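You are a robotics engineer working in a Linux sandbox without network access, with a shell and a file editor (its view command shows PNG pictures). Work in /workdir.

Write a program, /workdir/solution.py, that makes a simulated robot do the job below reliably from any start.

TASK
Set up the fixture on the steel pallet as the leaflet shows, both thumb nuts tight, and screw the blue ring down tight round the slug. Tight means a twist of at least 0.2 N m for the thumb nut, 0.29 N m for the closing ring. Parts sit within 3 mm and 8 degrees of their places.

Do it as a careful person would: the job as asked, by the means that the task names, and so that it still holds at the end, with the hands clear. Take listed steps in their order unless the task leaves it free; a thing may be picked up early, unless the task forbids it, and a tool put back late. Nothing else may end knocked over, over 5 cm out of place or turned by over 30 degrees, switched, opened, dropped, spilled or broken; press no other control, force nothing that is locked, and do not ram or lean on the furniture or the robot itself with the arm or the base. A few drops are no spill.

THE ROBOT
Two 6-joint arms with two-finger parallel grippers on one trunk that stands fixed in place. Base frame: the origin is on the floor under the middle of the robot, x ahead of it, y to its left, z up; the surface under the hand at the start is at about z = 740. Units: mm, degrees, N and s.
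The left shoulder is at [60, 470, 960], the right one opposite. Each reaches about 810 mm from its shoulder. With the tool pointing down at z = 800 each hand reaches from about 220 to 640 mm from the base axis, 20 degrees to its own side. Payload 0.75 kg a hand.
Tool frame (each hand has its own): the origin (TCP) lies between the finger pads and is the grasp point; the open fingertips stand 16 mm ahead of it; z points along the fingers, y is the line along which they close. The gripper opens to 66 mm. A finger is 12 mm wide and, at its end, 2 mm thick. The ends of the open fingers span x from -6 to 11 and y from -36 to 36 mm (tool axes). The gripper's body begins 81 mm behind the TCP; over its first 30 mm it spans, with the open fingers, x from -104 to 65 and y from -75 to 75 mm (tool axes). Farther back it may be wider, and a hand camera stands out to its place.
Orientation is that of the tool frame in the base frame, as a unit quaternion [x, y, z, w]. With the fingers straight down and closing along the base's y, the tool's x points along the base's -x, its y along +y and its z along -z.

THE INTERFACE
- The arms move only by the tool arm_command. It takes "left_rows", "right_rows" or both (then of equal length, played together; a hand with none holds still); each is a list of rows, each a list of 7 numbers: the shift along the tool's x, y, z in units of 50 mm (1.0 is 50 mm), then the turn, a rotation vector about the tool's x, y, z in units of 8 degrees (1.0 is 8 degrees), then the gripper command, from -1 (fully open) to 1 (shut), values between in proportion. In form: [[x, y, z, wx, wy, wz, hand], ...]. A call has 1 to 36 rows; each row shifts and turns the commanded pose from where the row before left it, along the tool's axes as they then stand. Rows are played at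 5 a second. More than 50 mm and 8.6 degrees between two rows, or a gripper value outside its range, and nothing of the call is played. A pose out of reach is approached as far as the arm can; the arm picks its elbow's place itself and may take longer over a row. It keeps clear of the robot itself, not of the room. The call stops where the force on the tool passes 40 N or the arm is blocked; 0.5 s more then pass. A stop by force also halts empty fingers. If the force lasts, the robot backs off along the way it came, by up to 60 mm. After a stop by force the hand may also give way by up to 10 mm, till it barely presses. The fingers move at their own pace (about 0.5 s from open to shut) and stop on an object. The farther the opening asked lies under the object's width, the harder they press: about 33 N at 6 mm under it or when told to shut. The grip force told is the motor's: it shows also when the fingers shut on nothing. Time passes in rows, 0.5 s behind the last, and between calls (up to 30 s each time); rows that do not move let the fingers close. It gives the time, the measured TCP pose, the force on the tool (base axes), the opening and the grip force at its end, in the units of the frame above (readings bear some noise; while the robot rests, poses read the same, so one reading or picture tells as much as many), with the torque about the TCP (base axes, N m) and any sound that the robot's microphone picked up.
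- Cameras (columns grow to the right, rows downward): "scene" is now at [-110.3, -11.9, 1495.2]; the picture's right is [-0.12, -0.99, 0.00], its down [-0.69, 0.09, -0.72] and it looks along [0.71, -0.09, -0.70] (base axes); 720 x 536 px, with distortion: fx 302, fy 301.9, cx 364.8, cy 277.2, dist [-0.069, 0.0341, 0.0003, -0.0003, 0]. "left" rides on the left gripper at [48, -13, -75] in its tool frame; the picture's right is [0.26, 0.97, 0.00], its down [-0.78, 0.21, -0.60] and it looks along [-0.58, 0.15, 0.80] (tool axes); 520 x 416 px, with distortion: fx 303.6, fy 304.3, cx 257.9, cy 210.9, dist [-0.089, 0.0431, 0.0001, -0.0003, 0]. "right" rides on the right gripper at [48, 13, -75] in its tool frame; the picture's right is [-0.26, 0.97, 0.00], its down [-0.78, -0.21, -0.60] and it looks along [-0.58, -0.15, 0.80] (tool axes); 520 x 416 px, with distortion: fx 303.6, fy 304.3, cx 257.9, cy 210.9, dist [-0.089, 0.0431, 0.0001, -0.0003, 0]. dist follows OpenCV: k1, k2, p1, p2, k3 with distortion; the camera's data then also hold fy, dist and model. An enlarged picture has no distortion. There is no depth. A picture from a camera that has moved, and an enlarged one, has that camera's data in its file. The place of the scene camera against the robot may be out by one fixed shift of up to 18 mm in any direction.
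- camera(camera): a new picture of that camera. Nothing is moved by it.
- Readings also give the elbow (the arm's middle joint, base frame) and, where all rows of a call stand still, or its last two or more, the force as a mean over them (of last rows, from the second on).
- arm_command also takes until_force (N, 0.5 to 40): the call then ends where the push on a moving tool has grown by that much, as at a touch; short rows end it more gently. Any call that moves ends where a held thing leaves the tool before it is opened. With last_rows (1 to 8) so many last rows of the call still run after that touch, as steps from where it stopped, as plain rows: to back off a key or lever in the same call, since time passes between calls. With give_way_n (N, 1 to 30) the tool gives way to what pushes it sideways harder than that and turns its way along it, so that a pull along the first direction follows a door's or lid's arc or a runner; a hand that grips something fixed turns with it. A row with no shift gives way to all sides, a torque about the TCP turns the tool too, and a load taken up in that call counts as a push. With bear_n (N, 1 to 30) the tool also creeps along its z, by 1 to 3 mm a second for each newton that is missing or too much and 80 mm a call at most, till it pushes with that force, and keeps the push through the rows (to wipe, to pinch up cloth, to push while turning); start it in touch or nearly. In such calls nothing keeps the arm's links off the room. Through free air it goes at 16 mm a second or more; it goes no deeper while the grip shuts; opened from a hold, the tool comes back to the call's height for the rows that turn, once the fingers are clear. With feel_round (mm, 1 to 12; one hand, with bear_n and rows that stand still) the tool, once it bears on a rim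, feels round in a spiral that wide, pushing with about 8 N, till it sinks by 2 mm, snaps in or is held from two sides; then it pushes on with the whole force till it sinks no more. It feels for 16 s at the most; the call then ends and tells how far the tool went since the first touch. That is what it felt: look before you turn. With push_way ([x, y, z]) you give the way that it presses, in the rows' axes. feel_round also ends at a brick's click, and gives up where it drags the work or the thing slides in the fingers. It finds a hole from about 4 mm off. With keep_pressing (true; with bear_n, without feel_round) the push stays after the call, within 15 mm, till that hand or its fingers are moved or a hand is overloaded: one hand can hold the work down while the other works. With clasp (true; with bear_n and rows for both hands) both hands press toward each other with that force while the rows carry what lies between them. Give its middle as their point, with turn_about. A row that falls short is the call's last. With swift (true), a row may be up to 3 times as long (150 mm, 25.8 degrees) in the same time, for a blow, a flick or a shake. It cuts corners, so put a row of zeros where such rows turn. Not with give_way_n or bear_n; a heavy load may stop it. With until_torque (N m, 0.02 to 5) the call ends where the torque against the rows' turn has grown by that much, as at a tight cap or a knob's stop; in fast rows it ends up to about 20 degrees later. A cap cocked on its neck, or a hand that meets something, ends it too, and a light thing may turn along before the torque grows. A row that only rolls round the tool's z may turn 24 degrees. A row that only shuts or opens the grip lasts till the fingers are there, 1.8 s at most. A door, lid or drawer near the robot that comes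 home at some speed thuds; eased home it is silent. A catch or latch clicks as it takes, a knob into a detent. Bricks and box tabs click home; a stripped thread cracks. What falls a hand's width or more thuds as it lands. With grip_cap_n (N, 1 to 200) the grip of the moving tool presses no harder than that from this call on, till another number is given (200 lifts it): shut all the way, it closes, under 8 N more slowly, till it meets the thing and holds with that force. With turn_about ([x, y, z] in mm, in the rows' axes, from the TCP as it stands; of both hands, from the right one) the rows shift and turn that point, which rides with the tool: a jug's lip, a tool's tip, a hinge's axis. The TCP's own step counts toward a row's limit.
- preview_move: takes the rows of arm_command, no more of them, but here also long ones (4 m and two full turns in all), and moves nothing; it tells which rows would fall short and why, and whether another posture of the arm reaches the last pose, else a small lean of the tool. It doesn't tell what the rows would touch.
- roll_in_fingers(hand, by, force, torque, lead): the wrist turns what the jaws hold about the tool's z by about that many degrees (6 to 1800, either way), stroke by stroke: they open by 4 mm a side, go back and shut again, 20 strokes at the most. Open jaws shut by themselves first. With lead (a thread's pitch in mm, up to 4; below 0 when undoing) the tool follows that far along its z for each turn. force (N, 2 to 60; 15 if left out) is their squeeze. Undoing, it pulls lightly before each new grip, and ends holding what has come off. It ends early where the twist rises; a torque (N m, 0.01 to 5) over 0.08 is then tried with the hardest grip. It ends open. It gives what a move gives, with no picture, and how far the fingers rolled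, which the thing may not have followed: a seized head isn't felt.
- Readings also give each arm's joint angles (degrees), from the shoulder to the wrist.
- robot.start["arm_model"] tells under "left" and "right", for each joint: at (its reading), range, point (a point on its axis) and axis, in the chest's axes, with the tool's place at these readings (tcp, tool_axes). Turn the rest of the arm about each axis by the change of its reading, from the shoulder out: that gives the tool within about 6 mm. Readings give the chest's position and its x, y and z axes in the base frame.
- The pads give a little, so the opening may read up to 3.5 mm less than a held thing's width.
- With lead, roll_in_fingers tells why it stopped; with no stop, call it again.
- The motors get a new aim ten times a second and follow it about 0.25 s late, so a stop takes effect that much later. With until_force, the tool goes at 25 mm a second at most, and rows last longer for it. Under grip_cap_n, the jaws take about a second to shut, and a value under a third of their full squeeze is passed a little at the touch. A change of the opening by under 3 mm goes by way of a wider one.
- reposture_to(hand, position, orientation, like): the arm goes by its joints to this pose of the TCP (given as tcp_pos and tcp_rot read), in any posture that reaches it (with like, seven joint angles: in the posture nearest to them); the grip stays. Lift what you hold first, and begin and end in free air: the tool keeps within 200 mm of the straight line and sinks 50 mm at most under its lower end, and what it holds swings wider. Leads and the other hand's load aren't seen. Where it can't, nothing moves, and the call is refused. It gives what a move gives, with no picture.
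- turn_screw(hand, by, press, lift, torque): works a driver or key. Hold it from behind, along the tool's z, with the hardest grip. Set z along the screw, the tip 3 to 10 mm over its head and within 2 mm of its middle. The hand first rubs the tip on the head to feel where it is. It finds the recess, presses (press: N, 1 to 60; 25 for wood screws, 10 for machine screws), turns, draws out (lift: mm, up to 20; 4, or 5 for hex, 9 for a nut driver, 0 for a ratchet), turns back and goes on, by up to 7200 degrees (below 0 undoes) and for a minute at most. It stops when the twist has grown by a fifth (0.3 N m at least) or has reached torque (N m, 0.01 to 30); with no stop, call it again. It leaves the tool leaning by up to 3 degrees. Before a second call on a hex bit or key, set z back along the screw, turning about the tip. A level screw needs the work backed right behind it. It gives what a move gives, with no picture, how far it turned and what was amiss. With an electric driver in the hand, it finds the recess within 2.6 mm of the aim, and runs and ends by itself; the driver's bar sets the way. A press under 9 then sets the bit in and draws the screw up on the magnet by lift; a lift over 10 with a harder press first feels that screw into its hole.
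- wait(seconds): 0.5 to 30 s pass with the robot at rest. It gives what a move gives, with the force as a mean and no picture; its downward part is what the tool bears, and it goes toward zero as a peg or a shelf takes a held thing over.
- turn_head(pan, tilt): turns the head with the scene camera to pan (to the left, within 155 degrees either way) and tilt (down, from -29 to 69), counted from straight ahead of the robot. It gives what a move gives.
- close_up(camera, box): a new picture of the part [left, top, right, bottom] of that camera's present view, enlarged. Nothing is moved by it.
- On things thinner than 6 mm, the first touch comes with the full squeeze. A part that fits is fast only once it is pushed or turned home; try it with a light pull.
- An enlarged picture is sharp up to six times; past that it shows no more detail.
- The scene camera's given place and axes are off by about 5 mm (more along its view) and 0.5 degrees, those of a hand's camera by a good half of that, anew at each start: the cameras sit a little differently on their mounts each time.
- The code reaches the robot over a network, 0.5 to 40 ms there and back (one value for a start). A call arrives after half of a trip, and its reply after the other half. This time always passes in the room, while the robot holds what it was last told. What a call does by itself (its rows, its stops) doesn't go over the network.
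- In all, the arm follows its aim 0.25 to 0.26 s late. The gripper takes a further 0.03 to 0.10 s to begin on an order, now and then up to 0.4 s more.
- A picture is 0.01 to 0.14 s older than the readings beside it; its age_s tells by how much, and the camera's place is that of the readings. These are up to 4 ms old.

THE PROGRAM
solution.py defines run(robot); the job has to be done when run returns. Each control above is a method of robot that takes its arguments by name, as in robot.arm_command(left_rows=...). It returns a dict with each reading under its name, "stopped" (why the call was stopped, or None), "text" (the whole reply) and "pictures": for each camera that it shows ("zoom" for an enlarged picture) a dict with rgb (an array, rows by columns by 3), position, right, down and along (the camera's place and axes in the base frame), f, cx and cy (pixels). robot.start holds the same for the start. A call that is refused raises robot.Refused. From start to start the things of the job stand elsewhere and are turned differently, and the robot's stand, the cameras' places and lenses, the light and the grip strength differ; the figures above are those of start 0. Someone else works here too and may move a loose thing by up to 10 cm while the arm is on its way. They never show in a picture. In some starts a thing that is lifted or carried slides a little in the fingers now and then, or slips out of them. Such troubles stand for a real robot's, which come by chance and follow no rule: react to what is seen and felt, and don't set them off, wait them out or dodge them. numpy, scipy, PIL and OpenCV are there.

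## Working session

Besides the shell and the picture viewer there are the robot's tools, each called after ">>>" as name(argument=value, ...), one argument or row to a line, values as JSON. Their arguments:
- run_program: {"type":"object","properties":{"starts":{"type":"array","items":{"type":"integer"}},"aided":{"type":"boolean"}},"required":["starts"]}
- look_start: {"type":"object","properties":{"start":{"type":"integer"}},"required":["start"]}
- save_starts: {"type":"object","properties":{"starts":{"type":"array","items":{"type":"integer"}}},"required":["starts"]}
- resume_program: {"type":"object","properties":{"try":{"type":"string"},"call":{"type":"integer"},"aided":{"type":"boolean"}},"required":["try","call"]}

Start 0 reads:
t: 0.0
left_tcp_pos: [342.1, 92.4, 1028.5]
left_tcp_rot: [0.001, 1.0, 0.004, -0.004]
left_contact_force: [0.5, 1.0, -0.7]
left_torque: [0.0, 0.02, 0.03]
left_gripper_width: 66.0
left_gripper_force: 0.0
left_joint angles: [53.2, 23.6, 0.0, 63.2, 0.1, 94.0, 53.1]
left_elbow: [165.0, 328.4, 1210.0]
right_tcp_pos: [372.9, -188.7, 1018.2]
right_tcp_rot: [-0.001, 1.0, -0.004, -0.004]
right_contact_force: [0.8, 0.8, 0.3]
right_torque: [0.0, 0.01, -0.02]
right_gripper_width: 66.0
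right_gripper_force: 0.1
right_joint angles: [41.9, 12.6, 0.0, 81.5, 0.1, 86.5, 41.8]
right_elbow: [153.0, -385.5, 1239.4]
chest position: [0.1, -0.1, 960.0]
chest axes: [[1.0, 0.0, 0.0], [0.0, 1.0, 0.0], [0.0, 0.0, 1.0]]
head pan, tilt: [-7.0, 44.1]
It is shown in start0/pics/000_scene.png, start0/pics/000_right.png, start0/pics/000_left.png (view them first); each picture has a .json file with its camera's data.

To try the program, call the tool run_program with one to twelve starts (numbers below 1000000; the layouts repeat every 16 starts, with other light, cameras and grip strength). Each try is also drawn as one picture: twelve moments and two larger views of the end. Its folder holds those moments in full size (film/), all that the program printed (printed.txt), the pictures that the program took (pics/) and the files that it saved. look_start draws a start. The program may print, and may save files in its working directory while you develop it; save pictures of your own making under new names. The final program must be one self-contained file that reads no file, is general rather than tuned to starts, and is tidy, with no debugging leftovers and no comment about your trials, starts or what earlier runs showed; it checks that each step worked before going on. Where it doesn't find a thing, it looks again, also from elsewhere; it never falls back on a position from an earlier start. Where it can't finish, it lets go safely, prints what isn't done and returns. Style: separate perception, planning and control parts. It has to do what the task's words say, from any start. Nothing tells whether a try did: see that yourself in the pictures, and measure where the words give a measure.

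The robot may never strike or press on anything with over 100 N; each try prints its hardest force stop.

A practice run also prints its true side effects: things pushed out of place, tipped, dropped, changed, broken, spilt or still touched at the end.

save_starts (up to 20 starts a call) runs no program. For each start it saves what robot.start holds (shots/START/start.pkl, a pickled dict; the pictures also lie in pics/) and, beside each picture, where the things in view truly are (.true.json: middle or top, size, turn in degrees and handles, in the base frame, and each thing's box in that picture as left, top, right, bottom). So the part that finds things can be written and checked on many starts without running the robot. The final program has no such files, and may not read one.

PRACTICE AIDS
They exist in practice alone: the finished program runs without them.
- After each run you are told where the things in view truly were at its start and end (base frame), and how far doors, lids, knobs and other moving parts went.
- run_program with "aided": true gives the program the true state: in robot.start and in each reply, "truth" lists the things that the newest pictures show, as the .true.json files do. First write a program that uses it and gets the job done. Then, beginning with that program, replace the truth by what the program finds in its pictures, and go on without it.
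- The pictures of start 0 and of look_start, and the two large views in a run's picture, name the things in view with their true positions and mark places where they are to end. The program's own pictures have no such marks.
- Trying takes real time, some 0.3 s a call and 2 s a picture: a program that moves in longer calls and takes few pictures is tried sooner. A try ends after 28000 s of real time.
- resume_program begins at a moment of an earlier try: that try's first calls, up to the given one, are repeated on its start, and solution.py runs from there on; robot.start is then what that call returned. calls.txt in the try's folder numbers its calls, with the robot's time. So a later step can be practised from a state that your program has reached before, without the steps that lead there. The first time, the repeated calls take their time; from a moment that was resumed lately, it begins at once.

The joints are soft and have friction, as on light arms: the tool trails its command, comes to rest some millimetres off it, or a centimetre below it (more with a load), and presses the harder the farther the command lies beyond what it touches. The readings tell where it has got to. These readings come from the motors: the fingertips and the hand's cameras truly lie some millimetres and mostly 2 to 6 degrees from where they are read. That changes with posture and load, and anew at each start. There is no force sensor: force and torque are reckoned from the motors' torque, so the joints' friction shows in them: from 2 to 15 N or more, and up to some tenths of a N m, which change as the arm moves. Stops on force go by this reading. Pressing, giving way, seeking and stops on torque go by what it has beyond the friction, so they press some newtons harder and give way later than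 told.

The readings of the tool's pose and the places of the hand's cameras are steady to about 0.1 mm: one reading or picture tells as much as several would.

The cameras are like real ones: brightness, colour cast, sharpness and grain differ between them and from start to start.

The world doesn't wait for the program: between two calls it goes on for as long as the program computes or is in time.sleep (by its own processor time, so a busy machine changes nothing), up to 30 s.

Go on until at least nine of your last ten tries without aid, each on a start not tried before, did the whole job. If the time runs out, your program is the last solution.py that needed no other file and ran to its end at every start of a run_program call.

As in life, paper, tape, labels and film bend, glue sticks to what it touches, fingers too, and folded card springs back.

```bash
cd /workdir; ls -laR . | head -60; cat start0/pics/*.json; nproc; free -g; python3 -c "import cv2, scipy, numpy; print(cv2.__version__, scipy.__version__, numpy.__version__)"; python3 --version
```

```text
.:
total 16
drwxr-xr-x  4 agent agent 4096 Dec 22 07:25 .
drwxr-xr-x 22 root  root  4096 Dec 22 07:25 ..
drwxr-xr-x  2 agent agent 4096 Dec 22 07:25 pics
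drwxr-xr-x  3 agent agent 4096 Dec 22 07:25 start0

./pics:
total 8
drwxr-xr-x 2 agent agent 4096 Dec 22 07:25 .
drwxr-xr-x 4 agent agent 4096 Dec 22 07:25 ..

./start0:
total 12
drwxr-xr-x 3 agent agent 4096 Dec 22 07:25 .
drwxr-xr-x 4 agent agent 4096 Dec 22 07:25 ..
drwxr-xr-x 2 agent agent 4096 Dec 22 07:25 pics

./start0/pics:
total 984
drwxr-xr-x 2 agent agent   4096 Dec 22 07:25 .
drwxr-xr-x 3 agent agent   4096 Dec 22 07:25 ..
-rw-r--r-- 1 agent agent    273 Jan  1  1970 000_left.json
-rw-r--r-- 1 agent agent 273512 Jan  1  1970 000_left.png
-rw-r--r-- 1 agent agent    275 Jan  1  1970 000_right.json
-rw-r--r-- 1 agent agent 258100 Jan  1  1970 000_right.png
-rw-r--r-- 1 agent agent    274 Jan  1  1970 000_scene.json
-rw-r--r-- 1 agent agent 448953 Jan  1  1970 000_scene.png
{"position": [293.9, 77.8, 1104.5], "right": [-0.2555, 0.9667, 0.0118], "down": [0.7801, 0.1989, 0.5932], "along": [0.5711, 0.1608, -0.8049], "f": 303.6, "cx": 257.9, "cy": 210.9, "fy": 304.3, "dist": [-0.089, 0.0431, 0.0001, -0.0003, 0], "model": "radial", "age_s": 0.049}{"position": [326.3, -175.5, 1094.1], "right": [0.2527, 0.9675, -0.007], "down": [0.7812, -0.1997, 0.5915], "along": [0.5708, -0.155, -0.8064], "f": 303.6, "cx": 257.9, "cy": 210.9, "fy": 304.3, "dist": [-0.089, 0.0431, 0.0001, -0.0003, 0], "model": "radial", "age_s": 0.033}{"position": [-110.3, -11.9, 1495.2], "right": [-0.122, -0.9925, 0.0], "down": [-0.6913, 0.085, -0.7175], "along": [0.7122, -0.0875, -0.6965], "f": 302.0, "cx": 364.8, "cy": 277.2, "fy": 301.9, "dist": [-0.069, 0.0341, 0.0003, -0.0003, 0], "model": "radial", "age_s": 0.034}2
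               total        used        free      shared  buff/cache   available
Mem:               3           0           3           0           0           3
Swap:              0           0           0
4.12.0 1.16.1 2.3.5
Python 3.13.15
```

View /workdir/start0/pics/000_scene.png

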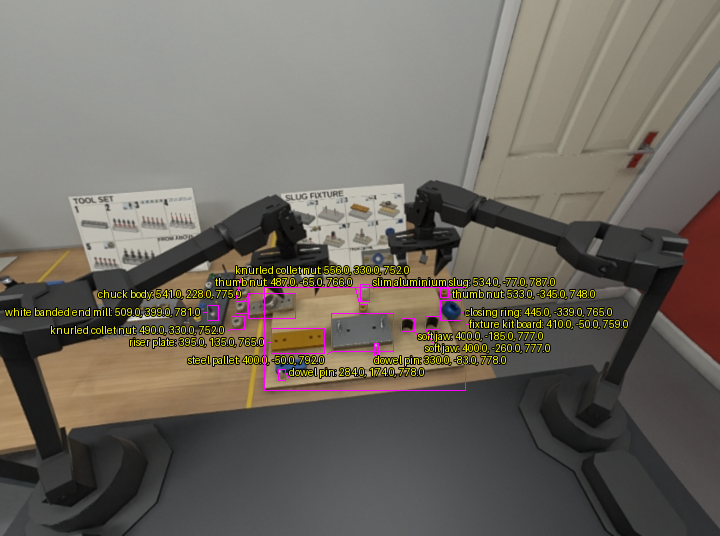

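View /workdir/start0/pics/000_right.png

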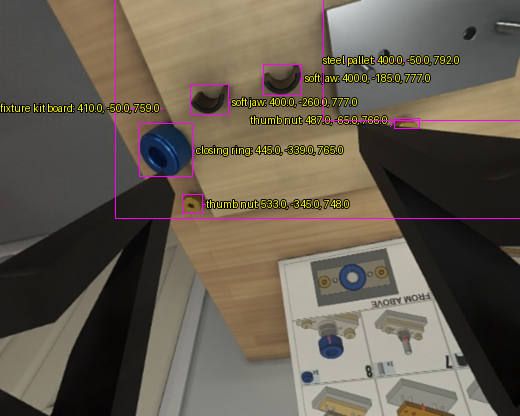

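View /workdir/start0/pics/000_left.png

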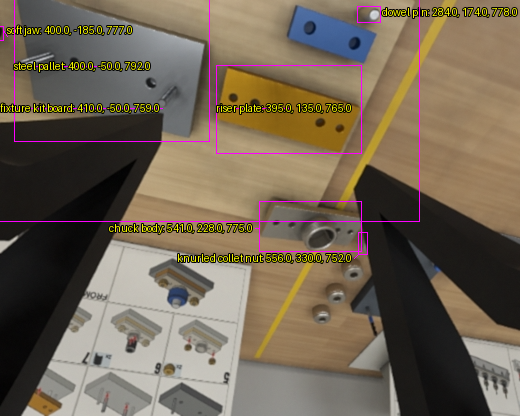

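>>> save_starts(
  starts=[0,1,2,3,4,5,6,7,8,9,10,11,12,13,14,15],
)

```text
shots/0: start.pkl, pics/000_scene.true.json, pics/000_right.true.json, pics/000_left.true.json
shots/1: start.pkl, pics/000_scene.true.json, pics/000_right.true.json, pics/000_left.true.json
shots/2: start.pkl, pics/000_scene.true.json, pics/000_right.true.json, pics/000_left.true.json
shots/3: start.pkl, pics/000_scene.true.json, pics/000_right.true.json, pics/000_left.true.json
shots/4: start.pkl, pics/000_scene.true.json, pics/000_right.true.json, pics/000_left.true.json
shots/5: start.pkl, pics/000_scene.true.json, pics/000_right.true.json, pics/000_left.true.json
shots/6: start.pkl, pics/000_scene.true.json, pics/000_right.true.json, pics/000_left.true.json
shots/7: start.pkl, pics/000_scene.true.json, pics/000_right.true.json, pics/000_left.true.json
shots/8: start.pkl, pics/000_scene.true.json, pics/000_right.true.json, pics/000_left.true.json
shots/9: start.pkl, pics/000_scene.true.json, pics/000_right.true.json, pics/000_left.true.json
shots/10: start.pkl, pics/000_scene.true.json, pics/000_right.true.json, pics/000_left.true.json
shots/11: start.pkl, pics/000_scene.true.json, pics/000_right.true.json, pics/000_left.true.json
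shots/12: start.pkl, pics/000_scene.true.json, pics/000_right.true.json, pics/000_left.true.json
shots/13: start.pkl, pics/000_scene.true.json, pics/000_right.true.json, pics/000_left.true.json
shots/14: start.pkl, pics/000_scene.true.json, pics/000_right.true.json, pics/000_left.true.json
shots/15: start.pkl, pics/000_scene.true.json, pics/000_right.true.json, pics/000_left.true.json
```

>>> look_start(
  start=1,
)

```text
t: 0.0
left_tcp_pos: [336.7, 109.1, 974.9]
left_tcp_rot: [0.0, 1.0, 0.005, -0.003]
left_contact_force: [-0.1, 0.6, 0.6]
left_torque: [0.01, -0.01, 0.0]
left_gripper_width: 66.0
left_gripper_force: 0.1
left_joint angles: [52.6, 20.5, 0.0, 78.2, -0.1, 82.0, 52.5]
left_elbow: [159.8, 342.0, 1221.0]
right_tcp_pos: [373.3, -189.2, 1013.2]
right_tcp_rot: [-0.001, 1.0, -0.004, -0.004]
right_contact_force: [0.3, 1.0, -0.3]
right_torque: [0.0, 0.0, -0.04]
right_gripper_width: 66.1
right_gripper_force: 0.0
right_joint angles: [41.9, 12.7, 0.0, 82.4, 0.0, 85.6, 41.7]
right_elbow: [151.9, -384.8, 1238.7]
chest position: [-0.2, -0.1, 960.2]
chest axes: [[1.0, 0.0004, 0.0], [-0.0004, 1.0, 0.0], [0.0, 0.0, 1.0]]
head pan, tilt: [8.5, 49.7]
pictures: runs/002_start1/pics/000_scene.png, runs/002_start1/pics/000_right.png, runs/002_start1/pics/000_left.png
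```

```bash
cd /workdir; cat shots/0/pics/000_scene.true.json; echo; python3 -c "
import pickle
d=pickle.load(open('shots/0/start.pkl','rb'))
for k,v in d.items():
    if k=='pictures':
        for c,p in v.items(): print(c,{a:(b if a!='rgb' else b.shape) for a,b in p.items()})
    else: print(k,repr(v))
"
```

```text
{"time_s": 0.0, "things": [{"name": "dowel pin", "centre": [330.0, -83.0, 778.0], "size": [10.0, 10.0, 40.0], "yaw": 179.0, "tilt": 0, "foot_top_z": [758.0, 798.0], "box": [374, 343, 378, 354]}, {"name": "dowel pin", "centre": [284.0, 174.0, 778.0], "size": [10.0, 10.0, 40.0], "yaw": 12.0, "tilt": 0, "foot_top_z": [758.0, 798.0], "box": [278, 369, 285, 380]}, {"name": "riser plate", "centre": [395.0, 135.0, 765.0], "size": [150.0, 56.0, 14.0], "yaw": -90.0, "tilt": 0, "foot_top_z": [758.0, 772.0], "box": [271, 328, 324, 353]}, {"name": "chuck body", "centre": [541.0, 228.0, 775.0], "size": [150.0, 56.0, 36.0], "yaw": -93.0, "tilt": 13, "foot_top_z": [740.0, 809.0], "box": [248, 293, 295, 318]}, {"name": "soft jaw", "centre": [400.0, -185.0, 777.0], "size": [36.0, 16.0, 38.0], "yaw": -90.0, "tilt": 0, "foot_top_z": [758.0, 796.0], "box": [401, 318, 414, 331]}, {"name": "soft jaw", "centre": [400.0, -260.0, 777.0], "size": [36.0, 16.0, 38.0], "yaw": -90.0, "tilt": 0, "foot_top_z": [758.0, 796.0], "box": [425, 316, 439, 329]}, {"name": "slim aluminium slug", "centre": [534.0, -77.0, 787.0], "size": [25.0, 25.0, 58.0], "yaw": 17.0, "tilt": 0, "foot_top_z": [758.0, 816.0], "box": [360, 284, 369, 301]}, {"name": "thumb nut", "centre": [533.0, -345.0, 748.0], "size": [26.0, 26.0, 17.0], "yaw": 95.0, "tilt": 0, "foot_top_z": [740.0, 757.0], "box": [440, 288, 448, 297]}, {"name": "thumb nut", "centre": [487.0, -65.0, 766.0], "size": [26.0, 26.0, 17.0], "yaw": 14.0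, "tilt": 0, "foot_top_z": [758.0, 775.0], "box": [359, 304, 367, 313]}, {"name": "closing ring", "centre": [445.0, -339.0, 765.0], "size": [58.0, 58.0, 30.0], "yaw": 173.0, "tilt": 25, "foot_top_z": [738.0, 793.0], "box": [440, 300, 461, 320]}, {"name": "steel pallet", "centre": [400.0, -50.0, 792.0], "size": [170.0, 100.0, 69.0], "yaw": -90.0, "tilt": 0, "foot_top_z": [758.0, 827.0], "box": [331, 313, 393, 351]}, {"name": "fixture kit board", "centre": [410.0, -50.0, 759.0], "size": [540.0, 300.0, 38.0], "yaw": -90.0, "tilt": 0, "foot_top_z": [740.0, 778.0], "box": [264, 287, 465, 390]}, {"name": "knurled collet nut", "centre": [490.0, 330.0, 752.0], "size": [34.0, 34.0, 24.0], "yaw": 90.0, "tilt": 0, "foot_top_z": [740.0, 764.0], "box": [231, 316, 244, 329]}, {"name": "knurled collet nut", "centre": [556.0, 330.0, 752.0], "size": [34.0, 34.0, 24.0], "yaw": 90.0, "tilt": 0, "foot_top_z": [740.0, 764.0], "box": [235, 301, 247, 313]}, {"name": "white banded end mill", "centre": [509.0, 399.0, 781.0], "size": [10.0, 10.0, 75.0], "yaw": -90.0, "tilt": 0, "foot_top_z": [744.0, 819.0], "box": [207, 305, 218, 320]}]}
stopped None
text 't: 0.0\nleft_tcp_pos: [342.1, 92.4, 1028.5]\nleft_tcp_rot: [0.001, 1.0, 0.004, -0.004]\nleft_contact_force: [0.5, 1.0, -0.7]\nleft_torque: [0.0, 0.02, 0.03]\nleft_gripper_width: 66.0\nleft_gripper_force: 0.0\nleft_joint angles: [53.2, 23.6, 0.0, 63.2, 0.1, 94.0, 53.1]\nleft_elbow: [165.0, 328.4, 1210.0]\nright_tcp_pos: [372.9, -188.7, 1018.2]\nright_tcp_rot: [-0.001, 1.0, -0.004, -0.004]\nright_contact_force: [0.8, 0.8, 0.3]\nright_torque: [0.0, 0.01, -0.02]\nright_gripper_width: 66.0\nright_gripper_force: 0.1\nright_joint angles: [41.9, 12.6, 0.0, 81.5, 0.1, 86.5, 41.8]\nright_elbow: [153.0, -385.5, 1239.4]\nchest position: [0.1, -0.1, 960.0]\nchest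 axes: [[1.0, 0.0, 0.0], [0.0, 1.0, 0.0], [0.0, 0.0, 1.0]]\nhead pan, tilt: [-7.0, 44.1]'
t 0.0
left_tcp_pos [342.1, 92.4, 1028.5]
left_tcp_rot [0.001, 1.0, 0.004, -0.004]
left_contact_force [0.5, 1.0, -0.7]
left_torque [0.0, 0.02, 0.03]
left_gripper_width 66.0
left_gripper_force 0.0
left_joint angles [53.2, 23.6, 0.0, 63.2, 0.1, 94.0, 53.1]
left_elbow [165.0, 328.4, 1210.0]
right_tcp_pos [372.9, -188.7, 1018.2]
right_tcp_rot [-0.001, 1.0, -0.004, -0.004]
right_contact_force [0.8, 0.8, 0.3]
right_torque [0.0, 0.01, -0.02]
right_gripper_width 66.0
right_gripper_force 0.1
right_joint angles [41.9, 12.6, 0.0, 81.5, 0.1, 86.5, 41.8]
right_elbow [153.0, -385.5, 1239.4]
chest position [0.1, -0.1, 960.0]
chest axes [[1.0, 0.0, 0.0], [0.0, 1.0, 0.0], [0.0, 0.0, 1.0]]
head pan, tilt [-7.0, 44.1]
scene {'position': array([-110.3,  -11.9, 1495.2]), 'right': array([-0.122 , -0.9925,  0.    ]), 'down': array([-0.6913,  0.085 , -0.7175]), 'along': array([ 0.7122, -0.0875, -0.6965]), 'f': 302.0, 'cx': 364.8, 'cy': 277.2, 'fy': 301.9, 'dist': array([-0.069 ,  0.0341,  0.0003, -0.0003,  0.    ]), 'model': 'radial', 'age_s': 0.034, 'rgb': (536, 720, 3)}
right {'position': array([ 326.3, -175.5, 1094.1]), 'right': array([ 0.2527,  0.9675, -0.007 ]), 'down': array([ 0.7812, -0.1997,  0.5915]), 'along': array([ 0.5708, -0.155 , -0.8064]), 'f': 303.6, 'cx': 257.9, 'cy': 210.9, 'fy': 304.3, 'dist': array([-0.089 ,  0.0431,  0.0001, -0.0003,  0.    ]), 'model': 'radial', 'age_s': 0.033, 'rgb': (416, 520, 3)}
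left {'position': array([ 293.9,   77.8, 1104.5]), 'right': array([-0.2555,  0.9667,  0.0118]), 'down': array([0.7801, 0.1989, 0.5932]), 'along': array([ 0.5711,  0.1608, -0.8049]), 'f': 303.6, 'cx': 257.9, 'cy': 210.9, 'fy': 304.3, 'dist': array([-0.089 ,  0.0431,  0.0001, -0.0003,  0.    ]), 'model': 'radial', 'age_s': 0.049, 'rgb': (416, 520, 3)}
arm_model {'left': {'at': [53.22, 23.55, 0.0, 63.17, 0.06, 93.98, 53.09], 'range': [[-175.0, 175.0], [-104.0, 70.0], [0.0, 0.0], [2.0, 178.0], [-175.0, 175.0], [-105.0, 126.0], [-175.0, 175.0]], 'point': [[60.0, 470.0, -48.0], [60.0, 470.0, 0.0], [60.0, 470.0, 0.0], [164.5, 330.3, 251.2], [284.0, 170.4, 262.6], [343.8, 90.4, 268.4], [343.0, 91.4, 163.6]], 'axis': [[0.0, 0.0, -1.0], [0.8009, 0.5988, 0.0], [0.0, 0.0, 0.0], [0.8009, 0.5988, 0.0], [-0.5978, 0.7996, -0.0572], [0.8009, 0.5988, -0.001], [0.0082, -0.0093, 0.9999]], 'slides': [False, False, False, False, False, False, False], 'tcp': [342.3, 92.3, 68.6], 'tool_axes': [[-1.0, 0.0015, 0.0074], [0.0015, 1.0, 0.0093], [-0.0074, 0.0093, -0.9999]]}, 'right': {'at': [41.94, 12.61, 0.0, 81.54, 0.06, 86.47, 41.77], 'range': [[-175.0, 175.0], [-104.0, 70.0], [0.0, 0.0], [2.0, 178.0], [-175.0, 175.0], [-105.0, 126.0], [-175.0, 175.0]], 'point': [[60.0, -470.0, -48.1], [60.0, -470.0, 0.0], [60.0, -470.0, 0.0], [151.9, -387.4, 279.8], [300.3, -254.1, 265.3], [374.5, -187.4, 258.0], [373.6, -188.1, 153.3]], 'axis': [[0.0, 0.0, 1.0], [-0.6684, 0.7438, 0.0], [0.0, 0.0, 0.0], [-0.6684, 0.7438, 0.0], [0.7419, 0.6666, -0.0724], [-0.6683, 0.7439, 0.0011], [-0.0088, -0.0065, -0.9999]], 'slides': [False, False, False, False, False, False, False], 'tcp': [372.8, -188.7, 58.3], 'tool_axes': [[-1.0, -0.0021, 0.008], [-0.0021, 1.0, -0.0065], [-0.008, -0.0065, -0.9999]]}}
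```

View /workdir/runs/002_start1/pics/000_scene.png

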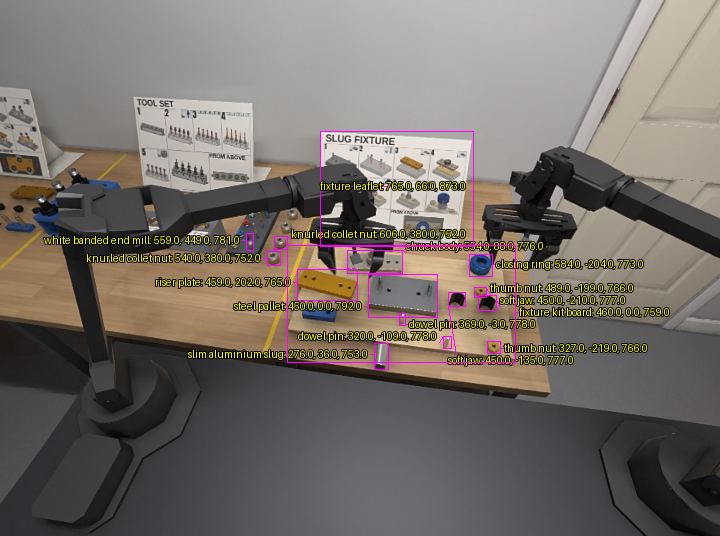

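```bash
cd /workdir; cat > tab.py <<'E'
import json,pickle
for s in range(16):
    th={}
    for c in ['scene','left','right']:
        for t in json.load(open(f'shots/{s}/pics/000_{c}.true.json'))['things']:
            th[(t['name'],tuple(t['centre']))]=t
    d=pickle.load(open(f'shots/{s}/start.pkl','rb'))
    print('---',s,d['left_tcp_pos'],d['right_tcp_pos'],d['head pan, tilt'],d['pictures']['scene']['position'], d['chest position'])
    for k,t in sorted(th.items()):
        if any(w in k[0] for w in ['collet','mill']): continue
        print('  ',k[0],[int(x) for x in t['centre']],[int(x) for x in t['size']],int(t['yaw']),t['tilt'],[int(x) for x in t['foot_top_z']], {a:b for a,b in t.items() if a not in ['name','centre','size','yaw','tilt','foot_top_z','box']} or '')
E
python3 tab.py
```

```text
--- 0 [342.1, 92.4, 1028.5] [372.9, -188.7, 1018.2] [-7.0, 44.1] [-110.3  -11.9 1495.2] [0.1, -0.1, 960.0]
   chuck body [541, 228, 775] [150, 56, 36] -93 13 [740, 809] 
   closing ring [445, -339, 765] [58, 58, 30] 173 25 [738, 793] 
   dowel pin [284, 174, 778] [10, 10, 40] 12 0 [758, 798] 
   dowel pin [330, -83, 778] [10, 10, 40] 179 0 [758, 798] 
   fixture kit board [410, -50, 759] [540, 300, 38] -90 0 [740, 778] 
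   riser plate [395, 135, 765] [150, 56, 14] -90 0 [758, 772] 
   slim aluminium slug [534, -77, 787] [25, 25, 58] 17 0 [758, 816] 
   soft jaw [400, -260, 777] [36, 16, 38] -90 0 [758, 796] 
   soft jaw [400, -185, 777] [36, 16, 38] -90 0 [758, 796] 
   steel pallet [400, -50, 792] [170, 100, 69] -90 0 [758, 827] 
   thumb nut [487, -65, 766] [26, 26, 17] 14 0 [758, 775] 
   thumb nut [533, -345, 748] [26, 26, 17] 95 0 [740, 757] 
--- 1 [336.7, 109.1, 974.9] [373.3, -189.2, 1013.2] [8.5, 49.7] [-116.8   13.4 1486. ] [-0.2, -0.1, 960.2]
   chuck body [554, 88, 776] [150, 56, 36] 96 0 [758, 794] 
   closing ring [584, -204, 773] [58, 58, 30] 154 0 [758, 788] 
   dowel pin [320, -109, 778] [10, 10, 40] -105 0 [758, 798] 
   dowel pin [369, -3, 778] [10, 10, 40] -20 0 [758, 798] 
   fixture kit board [460, 0, 759] [540, 300, 38] -90 0 [740, 778] 
   fixture leaflet [765, 66, 873] [420, 193, 265] -87 0 [740, 1005] 
   riser plate [459, 202, 765] [150, 56, 14] -99 0 [758, 772] 
   slim aluminium slug [276, 36, 753] [25, 25, 58] -91 90 [735, 770] 
   soft jaw [450, -210, 777] [36, 16, 38] -90 0 [758, 796] 
   soft jaw [450, -135, 777] [36, 16, 38] -90 0 [758, 796] 
   steel pallet [450, 0, 792] [170, 100, 69] -90 0 [758, 827] 
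   thumb nut [327, -219, 766] [26, 26, 17] -82 0 [758, 775] 
   thumb nut [489, -199, 766] [26, 26, 17] -169 0 [758, 775] 
--- 2 [344.3, 83.1, 1042.6] [325.9, -262.9, 1086.3] [-2.9, 44.3] [-109.8   -4.9 1495. ] [0.0, -0.1, 960.0]
   chuck body [582, 219, 776] [150, 56, 36] 178 0 [758, 794] 
   closing ring [315, -172, 773] [58, 58, 30] -107 0 [758, 788] 
   dowel pin [347, -24, 778] [10, 10, 40] 150 0 [758, 798] 
   dowel pin [380, -202, 778] [10, 10, 40] 134 0 [758, 798] 
   fixture kit board [460, -50, 759] [540, 300, 38] -90 0 [740, 778] 
   riser plate [450, 164, 765] [150, 56, 14] -78 0 [758, 772] 
   slim aluminium slug [411, -353, 752] [25, 25, 58] 0 90 [738, 767] 
   soft jaw [450, -260, 777] [36, 16, 38] -90 0 [758, 796] 
   soft jaw [450, -185, 777] [36, 16, 38] -90 0 [758, 796] 
   steel pallet [450, -50, 792] [170, 100, 69] -90 0 [758, 827] 
   thumb nut [333, -337, 748] [26, 26, 17] -134 0 [740, 757] 
   thumb nut [622, -308, 751] [26, 26, 17] -49 46 [733, 770] 
--- 3 [354.1, 222.5, 1079.8] [346.6, -71.5, 1008.5] [-0.4, 42.8] [-1.0820e+02 -7.0000e-01  1.4975e+03] [-0.0, 0.0, 960.1]
   chuck body [555, 125, 776] [150, 56, 36] -80 0 [758, 794] 
   closing ring [294, 3, 773] [58, 58, 30] -180 0 [758, 788] 
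   dowel pin [308, 190, 778] [10, 10, 40] 180 0 [758, 798] 
   dowel pin [443, -64, 778] [10, 10, 40] 172 0 [758, 798] 
   fixture kit board [410, 50, 759] [540, 300, 38] -90 0 [740, 778] 
   riser plate [409, 323, 765] [150, 56, 14] -99 13 [740, 789] 
   slim aluminium slug [295, 109, 787] [25, 25, 58] -136 0 [758, 816] 
   soft jaw [400, -160, 777] [36, 16, 38] -90 0 [758, 796] 
   soft jaw [400, -85, 777] [36, 16, 38] -90 0 [758, 796] 
   steel pallet [400, 50, 792] [170, 100, 69] -90 0 [758, 827] 
   thumb nut [452, -105, 766] [26, 26, 17] 51 0 [758, 775] 
   thumb nut [536, -202, 766] [26, 26, 17] 107 0 [758, 775] 
--- 4 [377.0, 181.6, 975.1] [283.3, -61.0, 1045.3] [9.7, 47.0] [-114.    16.  1490.5] [0.2, 0.1, 960.1]
   chuck body [635, 161, 768] [150, 56, 36] 94 20 [740, 796] 
   closing ring [529, -202, 773] [58, 58, 30] -160 0 [758, 788] 
   dowel pin [333, 281, 778] [10, 10, 40] 109 0 [758, 798] 
   dowel pin [412, 249, 778] [10, 10, 40] 80 0 [758, 798] 
   fixture kit board [460, 50, 759] [540, 300, 38] -90 0 [740, 778] 
   fixture leaflet [794, 127, 873] [420, 193, 265] -92 0 [740, 1005] 
   riser plate [507, 227, 765] [150, 56, 14] -84 0 [758, 772] 
   slim aluminium slug [397, 165, 787] [25, 25, 58] -135 0 [758, 816] 
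   soft jaw [450, -160, 777] [36, 16, 38] -90 0 [758, 796] 
   soft jaw [450, -85, 777] [36, 16, 38] -90 0 [758, 796] 
   steel pallet [450, 50, 792] [170, 100, 69] -90 0 [758, 827] 
   thumb nut [446, -240, 748] [26, 26, 17] -163 0 [740, 757] 
   thumb nut [605, -49, 766] [26, 26, 17] 146 0 [758, 775] 
--- 5 [383.7, 165.4, 975.0] [333.7, -117.9, 999.9] [-2.9, 59.9] [-129.6   -3.9 1471. ] [-0.1, -0.0, 960.1]
   chuck body [577, 253, 776] [150, 56, 36] 85 0 [758, 794] 
   closing ring [608, 111, 773] [58, 58, 30] 152 0 [758, 788] 
   dowel pin [362, 30, 778] [10, 10, 40] -169 0 [758, 798] 
   dowel pin [417, -46, 778] [10, 10, 40] 78 0 [758, 798] 
   fixture kit board [460, 100, 759] [540, 300, 38] -90 0 [740, 778] 
   riser plate [445, 285, 765] [150, 56, 14] -90 0 [758, 772] 
   slim aluminium slug [399, -142, 787] [25, 25, 58] -51 0 [758, 816] 
   soft jaw [450, -110, 777] [36, 16, 38] -90 0 [758, 796] 
   soft jaw [450, -35, 777] [36, 16, 38] -90 0 [758, 796] 
   steel pallet [450, 100, 792] [170, 100, 69] -90 0 [758, 827] 
   thumb nut [299, -103, 752] [26, 26, 17] 42 47 [733, 770] 
   thumb nut [518, -152, 766] [26, 26, 17] -25 0 [758, 775] 
--- 6 [286.2, 49.1, 1056.2] [361.1, -211.2, 1018.6] [-15.1, 53.6] [-123.7  -22.4 1480. ] [-0.2, -0.0, 959.9]
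   chuck body [550, 54, 776] [150, 56, 36] 78 0 [758, 794] 
   closing ring [576, -75, 767] [58, 58, 30] 103 28 [737, 797] 
   dowel pin [286, 112, 778] [10, 10, 40] 42 0 [758, 798] 
   dowel pin [304, 58, 778] [10, 10, 40] 28 0 [758, 798] 
   fixture kit board [410, -50, 759] [540, 300, 38] -90 0 [740, 778] 
   fixture leaflet [745, -114, 873] [420, 193, 265] -89 0 [740, 1005] 
   riser plate [395, 135, 765] [150, 56, 14] -90 0 [758, 772] 
   slim aluminium slug [577, -174, 769] [25, 25, 58] -46 0 [740, 798] 
   soft jaw [400, -260, 777] [36, 16, 38] -90 0 [758, 796] 
   soft jaw [400, -185, 777] [36, 16, 38] -90 0 [758, 796] 
   steel pallet [400, -50, 792] [170, 100, 69] -90 0 [758, 827] 
   thumb nut [304, -135, 766] [26, 26, 17] 148 0 [758, 775] 
   thumb nut [337, -307, 766] [26, 26, 17] -104 0 [758, 775] 
--- 7 [335.2, 114.8, 1019.2] [422.8, -289.1, 1013.3] [6.4, 52.2] [-119.4    9.8 1482.2] [0.0, -0.1, 960.0]
   chuck body [508, 73, 776] [150, 56, 36] 93 0 [758, 794] 
   closing ring [572, -193, 768] [58, 58, 30] 120 34 [733, 803] 
   dowel pin [288, 171, 778] [10, 10, 40] -62 0 [758, 798] 
   dowel pin [289, 209, 778] [10, 10, 40] -46 0 [758, 798] 
   fixture kit board [410, -50, 759] [540, 300, 38] -90 0 [740, 778] 
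   riser plate [402, 250, 760] [150, 56, 14] 79 10 [740, 780] 
   slim aluminium slug [466, -270, 787] [25, 25, 58] 25 0 [758, 816] 
   soft jaw [400, -260, 777] [36, 16, 38] -90 0 [758, 796] 
   soft jaw [400, -185, 777] [36, 16, 38] -90 0 [758, 796] 
   steel pallet [400, -50, 792] [170, 100, 69] -90 0 [758, 827] 
   thumb nut [511, -337, 748] [26, 26, 17] -120 0 [740, 757] 
   thumb nut [585, -286, 748] [26, 26, 17] 55 0 [740, 757] 
   yellow banded spot drill [557, 399, 781] [6, 6, 75] -90 0 [744, 819] 
--- 8 [350.8, 50.4, 995.2] [320.2, -269.6, 1086.7] [-4.0, 58.6] [-127.8   -5.5 1472.7] [0.1, 0.1, 959.8]
   chuck body [619, 98, 774] [150, 56, 36] 104 22 [740, 808] 
   closing ring [400, -275, 773] [58, 58, 30] 180 0 [758, 788] 
   dowel pin [365, -55, 778] [10, 10, 40] -90 0 [758, 798] 
   dowel pin [567, -119, 778] [10, 10, 40] -92 0 [758, 798] 
   fixture kit board [460, -100, 759] [540, 300, 38] -90 0 [740, 778] 
   riser plate [380, 180, 760] [150, 56, 14] -180 30 [740, 781] 
   slim aluminium slug [262, -270, 752] [25, 25, 58] -90 90 [735, 770] 
   soft jaw [450, -310, 777] [36, 16, 38] -90 0 [758, 796] 
   soft jaw [450, -235, 777] [36, 16, 38] -90 0 [758, 796] 
   steel pallet [450, -100, 792] [170, 100, 69] -90 0 [758, 827] 
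   thumb nut [434, 43, 766] [26, 26, 17] 103 0 [758, 775] 
   thumb nut [532, -172, 766] [26, 26, 17] -19 0 [758, 775] 
   yellow banded spot drill [607, 349, 781] [6, 6, 75] -90 0 [744, 819] 
--- 9 [337.4, 106.1, 974.8] [330.1, -128.9, 995.3] [-5.7, 60.6] [-130.9   -7.5 1470.1] [-0.0, -0.0, 960.0]
   chuck body [588, 126, 776] [150, 56, 36] -84 0 [758, 794] 
   closing ring [602, -143, 773] [58, 58, 30] -105 0 [758, 788] 
   dowel pin [330, 141, 778] [10, 10, 40] -80 0 [758, 798] 
   dowel pin [395, 177, 778] [10, 10, 40] 127 0 [758, 798] 
   fixture kit board [460, 0, 759] [540, 300, 38] -90 0 [740, 778] 
   riser plate [464, 268, 765] [150, 56, 14] 139 0 [758, 772] 
   slim aluminium slug [290, -186, 769] [25, 25, 58] 164 0 [740, 798] 
   soft jaw [450, -210, 777] [36, 16, 38] -90 0 [758, 796] 
   soft jaw [450, -135, 777] [36, 16, 38] -90 0 [758, 796] 
   steel pallet [450, 0, 792] [170, 100, 69] -90 0 [758, 827] 
   thumb nut [347, 76, 766] [26, 26, 17] 152 0 [758, 775] 
   thumb nut [356, -248, 766] [26, 26, 17] 75 0 [758, 775] 
--- 10 [361.6, 210.3, 1019.7] [330.4, -128.1, 1004.1] [0.6, 45.5] [-1.110e+02  1.000e+00  1.493e+03] [-0.1, 0.0, 960.0]
   chuck body [548, 265, 776] [150, 56, 36] -109 0 [758, 794] 
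   closing ring [622, -54, 768] [58, 58, 30] 56 34 [733, 803] 
   dowel pin [322, 197, 778] [10, 10, 40] -19 0 [758, 798] 
   dowel pin [336, 259, 778] [10, 10, 40] 87 0 [758, 798] 
   fixture kit board [460, 0, 759] [540, 300, 38] -90 0 [740, 778] 
   riser plate [448, 212, 765] [150, 56, 14] -96 0 [758, 772] 
   slim aluminium slug [314, 60, 787] [25, 25, 58] -5 0 [758, 816] 
   soft jaw [450, -210, 777] [36, 16, 38] -90 0 [758, 796] 
   soft jaw [450, -135, 777] [36, 16, 38] -90 0 [758, 796] 
   steel pallet [450, 0, 792] [170, 100, 69] -90 0 [758, 827] 
   thumb nut [346, -39, 766] [26, 26, 17] -119 0 [758, 775] 
   thumb nut [638, -223, 748] [26, 26, 17] 8 0 [740, 757] 
   yellow banded spot drill [607, 449, 781] [6, 6, 75] -90 0 [744, 819] 
--- 11 [461.8, 337.2, 1018.2] [282.8, -64.8, 1054.6] [17.9, 54.9] [-126.5   26.  1478.1] [0.2, 0.0, 960.0]
   chuck body [544, 379, 776] [150, 56, 36] -132 0 [758, 794] 
   closing ring [511, -10, 773] [58, 58, 30] 105 0 [758, 788] 
   dowel pin [504, 190, 778] [10, 10, 40] 34 0 [758, 798] 
   dowel pin [550, 166, 778] [10, 10, 40] 25 0 [758, 798] 
   fixture kit board [410, 150, 759] [540, 300, 38] -90 0 [740, 778] 
   riser plate [379, 387, 765] [150, 56, 14] 98 0 [758, 772] 
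   slim aluminium slug [365, 19, 787] [25, 25, 58] -89 0 [758, 816] 
   soft jaw [400, -60, 777] [36, 16, 38] -90 0 [758, 796] 
   soft jaw [400, 15, 777] [36, 16, 38] -90 0 [758, 796] 
   steel pallet [400, 150, 792] [170, 100, 69] -90 0 [758, 827] 
   thumb nut [241, -79, 748] [26, 26, 17] -178 0 [740, 757] 
   thumb nut [451, -81, 766] [26, 26, 17] -120 0 [758, 775] 
--- 12 [353.4, 17.1, 973.4] [437.0, -295.4, 1002.2] [-8.2, 51.6] [-119.1  -12.7 1483.1] [0.0, -0.1, 960.0]
   chuck body [541, 44, 776] [150, 56, 36] -179 0 [758, 794] 
   closing ring [553, -99, 773] [58, 58, 30] -121 0 [758, 788] 
   dowel pin [331, -130, 778] [10, 10, 40] -25 0 [758, 798] 
   dowel pin [491, -65, 778] [10, 10, 40] -136 0 [758, 798] 
   fixture kit board [410, -50, 759] [540, 300, 38] -90 0 [740, 778] 
   fixture leaflet [730, 75, 873] [420, 193, 265] -90 0 [740, 1005] 
   riser plate [348, 244, 759] [150, 56, 14] 18 14 [740, 778] 
   slim aluminium slug [444, -262, 787] [25, 25, 58] 9 0 [758, 816] 
   soft jaw [400, -260, 777] [36, 16, 38] -90 0 [758, 796] 
   soft jaw [400, -185, 777] [36, 16, 38] -90 0 [758, 796] 
   steel pallet [400, -50, 792] [170, 100, 69] -90 0 [758, 827] 
   thumb nut [358, -273, 766] [26, 26, 17] -159 0 [758, 775] 
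   thumb nut [548, -303, 766] [26, 26, 17] -1 0 [758, 775] 
--- 13 [410.6, 271.8, 1003.2] [337.3, -107.6, 1009.1] [9.6, 55.7] [-124.7   13.9 1477. ] [0.0, -0.0, 960.0]
   chuck body [510, 288, 776] [150, 56, 36] 51 0 [758, 794] 
   closing ring [263, -225, 765] [58, 58, 30] 102 24 [735, 795] 
   dowel pin [289, 188, 778] [10, 10, 40] -116 0 [758, 798] 
   dowel pin [322, 50, 778] [10, 10, 40] 175 0 [758, 798] 
   fixture kit board [410, 50, 759] [540, 300, 38] -90 0 [740, 778] 
   riser plate [395, 235, 765] [150, 56, 14] -90 0 [758, 772] 
   slim aluminium slug [475, -146, 787] [25, 25, 58] -75 0 [758, 816] 
   soft jaw [400, -160, 777] [36, 16, 38] -90 0 [758, 796] 
   soft jaw [400, -85, 777] [36, 16, 38] -90 0 [758, 796] 
   steel pallet [400, 50, 792] [170, 100, 69] -90 0 [758, 827] 
   thumb nut [536, -39, 766] [26, 26, 17] 35 0 [758, 775] 
   thumb nut [573, 63, 751] [26, 26, 17] 36 44 [733, 769] 
   yellow banded spot drill [557, 499, 781] [6, 6, 75] -90 0 [744, 819] 
--- 14 [406.1, 257.2, 998.6] [286.4, -47.9, 1066.7] [15.6, 55.5] [-126.3   22.6 1477.2] [0.0, -0.1, 960.0]
   chuck body [541, 16, 776] [150, 56, 36] -97 0 [758, 794] 
   closing ring [528, -173, 773] [58, 58, 30] 92 0 [758, 788] 
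   dowel pin [470, 215, 778] [10, 10, 40] -169 0 [758, 798] 
   dowel pin [511, 215, 778] [10, 10, 40] -15 0 [758, 798] 
   fixture kit board [410, 50, 759] [540, 300, 38] -90 0 [740, 778] 
   riser plate [495, 315, 765] [150, 56, 14] -27 0 [758, 772] 
   slim aluminium slug [550, 171, 787] [25, 25, 58] 94 0 [758, 816] 
   soft jaw [400, -160, 777] [36, 16, 38] -90 0 [758, 796] 
   soft jaw [400, -85, 777] [36, 16, 38] -90 0 [758, 796] 
   steel pallet [400, 50, 792] [170, 100, 69] -90 0 [758, 827] 
   thumb nut [352, -160, 766] [26, 26, 17] 86 0 [758, 775] 
   thumb nut [417, -262, 748] [26, 26, 17] -85 180 [740, 757] 
   yellow banded spot drill [557, 499, 781] [6, 6, 75] -90 0 [744, 819] 
--- 15 [271.8, 101.5, 1059.6] [357.9, -215.3, 1052.3] [-8.0, 51.5] [-118.9  -12.4 1483.3] [0.0, 0.1, 960.2]
   chuck body [609, 257, 776] [150, 56, 36] 105 0 [758, 794] 
   closing ring [583, 20, 773] [58, 58, 30] 59 0 [758, 788] 
   dowel pin [328, 105, 778] [10, 10, 40] 147 0 [758, 798] 
   dowel pin [543, 86, 778] [10, 10, 40] 111 0 [758, 798] 
   fixture kit board [460, 0, 759] [540, 300, 38] -90 0 [740, 778] 
   riser plate [406, 192, 765] [150, 56, 14] 90 0 [758, 772] 
   slim aluminium slug [591, -157, 787] [25, 25, 58] 148 0 [758, 816] 
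   soft jaw [450, -210, 777] [36, 16, 38] -90 0 [758, 796] 
   soft jaw [450, -135, 777] [36, 16, 38] -90 0 [758, 796] 
   steel pallet [450, 0, 792] [170, 100, 69] -90 0 [758, 827] 
   thumb nut [328, -152, 766] [26, 26, 17] 10 0 [758, 775] 
   thumb nut [530, -183, 766] [26, 26, 17] 44 0 [758, 775] 
```

```bash
cd /workdir; cat > solution.py <<'E'
import numpy as np, cv2
from scipy.spatial.transform import Rotation as R
def rows_to(p0,R0,p1,R1,g,step=40):
    n=int(max(np.ceil(np.linalg.norm(p1-p0)/step),np.ceil(np.degrees((R0.inv()*R1).magnitude())/7.5),1))
    rv=(R0.inv()*R1).as_rotvec()/n
    rows=[];Rc=R0
    for i in range(n):
        d=Rc.inv().apply((p1-p0)/n)
        rows.append(list(d/50)+list(np.degrees(rv)/8)+[g]); Rc=Rc*R.from_rotvec(rv)
    return rows
def run(robot):
    s=robot.start
    print([k for k in dir(robot) if not k.startswith('__')])
    print(s.get('truth'))
    D=R.from_quat([0,1,0,0])
    for h,y in (('left',560),('right',-560)):
        r=robot.arm_command(**{h+'_rows':rows_to(np.array(s[h+'_tcp_pos']),R.from_quat(s[h+'_tcp_rot']),np.array([400.,y,1000]),D,-1)})
        print(r['text']); print(list(r.keys()), list(r['pictures'].keys()))
    r=robot.camera(camera='scene')
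    print(r['text'])
    for box in ([315,125,480,249],[320,140,440,230],[360,140,480,230],[340,170,460,260],[280,230,400,320],[380,230,500,320],[280,290,400,380],[400,270,520,360]):
        r=robot.close_up(camera='scene',box=box)
        z=r['pictures']['zoom']
        print(r['text'],{k:(v if k!='rgb' else v.shape) for k,v in z.items()})
E
```

```text
(no output)
```

>>> run_program(
  starts=[1],
  aided=true,
)

```text
start 1: the program ran to its end; ended at 6 s after 11 calls; force stops 0; side effects: none; picture: runs/003_start1/film.png
truly, at the start (base frame, mm): dowel pin middle [369.0, -3.0, 778.0], turned -20.0 degrees; dowel pin middle [320.0, -109.0, 778.0], turned -105.0 degrees; riser plate middle [459.0, 202.0, 765.0], turned -99.0 degrees; chuck body middle [554.0, 88.0, 776.0], turned 96.0 degrees; soft jaw middle [450.0, -135.0, 777.0], turned -90.0 degrees; soft jaw middle [450.0, -210.0, 777.0], turned -90.0 degrees; slim aluminium slug middle [276.0, 36.0, 753.0], turned -91.0 degrees; thumb nut middle [327.0, -219.0, 766.0], turned -82.0 degrees; thumb nut middle [489.0, -199.0, 766.0], turned -169.0 degrees; closing ring middle [584.0, -204.0, 773.0], turned 154.0 degrees; steel pallet middle [450.0, 0.0, 792.0], turned -90.0 degrees; fixture kit board middle [460.0, 0.0, 759.0], turned -90.0 degrees; knurled collet nut middle [540.0, 380.0, 752.0], turned 90.0 degrees; knurled collet nut middle [606.0, 380.0, 752.0], turned 90.0 degrees; fixture leaflet middle [765.0, 66.0, 873.0], turned -87.0 degrees; white banded end mill middle [559.0, 449.0, 781.0], turned -90.0 degrees
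truly, at the end (base frame, mm): dowel pin middle [369.0, -3.0, 778.0], turned -20.0 degrees; dowel pin middle [320.0, -109.0, 778.0], turned -105.0 degrees; riser plate middle [459.0, 202.0, 765.0], turned -99.0 degrees; chuck body middle [554.0, 88.0, 776.0], turned 96.0 degrees; soft jaw middle [450.0, -135.0, 777.0], turned -90.0 degrees; soft jaw middle [450.0, -210.0, 777.0], turned -90.0 degrees; slim aluminium slug middle [276.0, 36.0, 753.0], turned -91.0 degrees; thumb nut middle [327.0, -219.0, 766.0], turned -82.0 degrees; thumb nut middle [489.0, -199.0, 766.0], turned -169.0 degrees; closing ring middle [584.0, -204.0, 773.0], turned 154.0 degrees; white banded end mill middle [559.0, 449.0, 781.0], turned -90.0 degrees; yellow collet middle [559.0, 501.0, 760.0], turned -90.0 degrees; yellow banded spot drill middle [607.0, 449.0, 781.0], turned -90.0 degrees; blue collet middle [607.0, 501.0, 760.0], turned -90.0 degrees; knurled collet nut middle [540.0, 380.0, 752.0], turned 90.0 degrees; red banded ball mill middle [655.0, 449.0, 781.0], turned -90.0 degrees
'chest position', 'chest axes', 'head pan, tilt', 'truth', 'pictures'] []
taken
4.26 times; it has an f, cx and cy of its own {'position': array([-116.8,   13.4, 1486. ]), 'right': array([ 0.1475, -0.9891,  0.    ]), 'down': array([-0.7545, -0.1125, -0.6466]), 'along': array([ 0.6395,  0.0954, -0.7628]), 'f': 1520.4, 'cx': 217.6, 'cy': 660.0, 'age_s': 0.036, 'rgb': (540, 720, 3)}
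5.89 times; it has an f, cx and cy of its own {'position': array([-116.8,   13.4, 1486. ]), 'right': array([ 0.1475, -0.9891,  0.    ]), 'down': array([-0.7545, -0.1125, -0.6466]), 'along': array([ 0.6395,  0.0954, -0.7628]), 'f': 2102.5, 'cx': 268.9, 'cy': 818.3, 'age_s': 0.046, 'rgb': (540, 720, 3)}
5.85 times; it has an f, cx and cy of its own {'position': array([-116.8,   13.4, 1486. ]), 'right': array([ 0.1475, -0.9891,  0.    ]), 'down': array([-0.7545, -0.1125, -0.6466]), 'along': array([ 0.6395,  0.0954, -0.7628]), 'f': 2090.7, 'cx': 31.3, 'cy': 816.7, 'age_s': 0.023, 'rgb': (540, 720, 3)}
5.92 times; it has an f, cx and cy of its own {'position': array([-116.8,   13.4, 1486. ]), 'right': array([ 0.1475, -0.9891,  0.    ]), 'down': array([-0.7545, -0.1125, -0.6466]), 'along': array([ 0.6395,  0.0954, -0.7628]), 'f': 2114.4, 'cx': 148.6, 'cy': 642.1, 'age_s': 0.033, 'rgb': (540, 720, 3)}
5.97 times; it has an f, cx and cy of its own {'position': array([-116.8,   13.4, 1486. ]), 'right': array([ 0.1475, -0.9891,  0.    ]), 'down': array([-0.7545, -0.1125, -0.6466]), 'along': array([ 0.6395,  0.0954, -0.7628]), 'f': 2132.6, 'cx': 509.0, 'cy': 283.3, 'age_s': 0.02, 'rgb': (540, 720, 3)}
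5.93 times; it has an f, cx and cy of its own {'position': array([-116.8,   13.4, 1486. ]), 'right': array([ 0.1475, -0.9891,  0.    ]), 'down': array([-0.7545, -0.1125, -0.6466]), 'along': array([ 0.6395,  0.0954, -0.7628]), 'f': 2116.4, 'cx': -90.1, 'cy': 283.2, 'age_s': 0.03, 'rgb': (540, 720, 3)}
5.94 times; it has an f, cx and cy of its own {'position': array([-116.8,   13.4, 1486. ]), 'right': array([ 0.1475, -0.9891,  0.    ]), 'down': array([-0.7545, -0.1125, -0.6466]), 'along': array([ 0.6395,  0.0954, -0.7628]), 'f': 2120.5, 'cx': 508.5, 'cy': -76.0, 'age_s': 0.04, 'rgb': (540, 720, 3)}
5.88 times; it has an f, cx and cy of its own {'position': array([-116.8,   13.4, 1486. ]), 'right': array([ 0.1475, -0.9891,  0.    ]), 'down': array([-0.7545, -0.1125, -0.6466]), 'along': array([ 0.6395,  0.0954, -0.7628]), 'f': 2100.1, 'cx': -207.1, 'cy': 44.1, 'age_s': 0.026, 'rgb': (540, 720, 3)}
```

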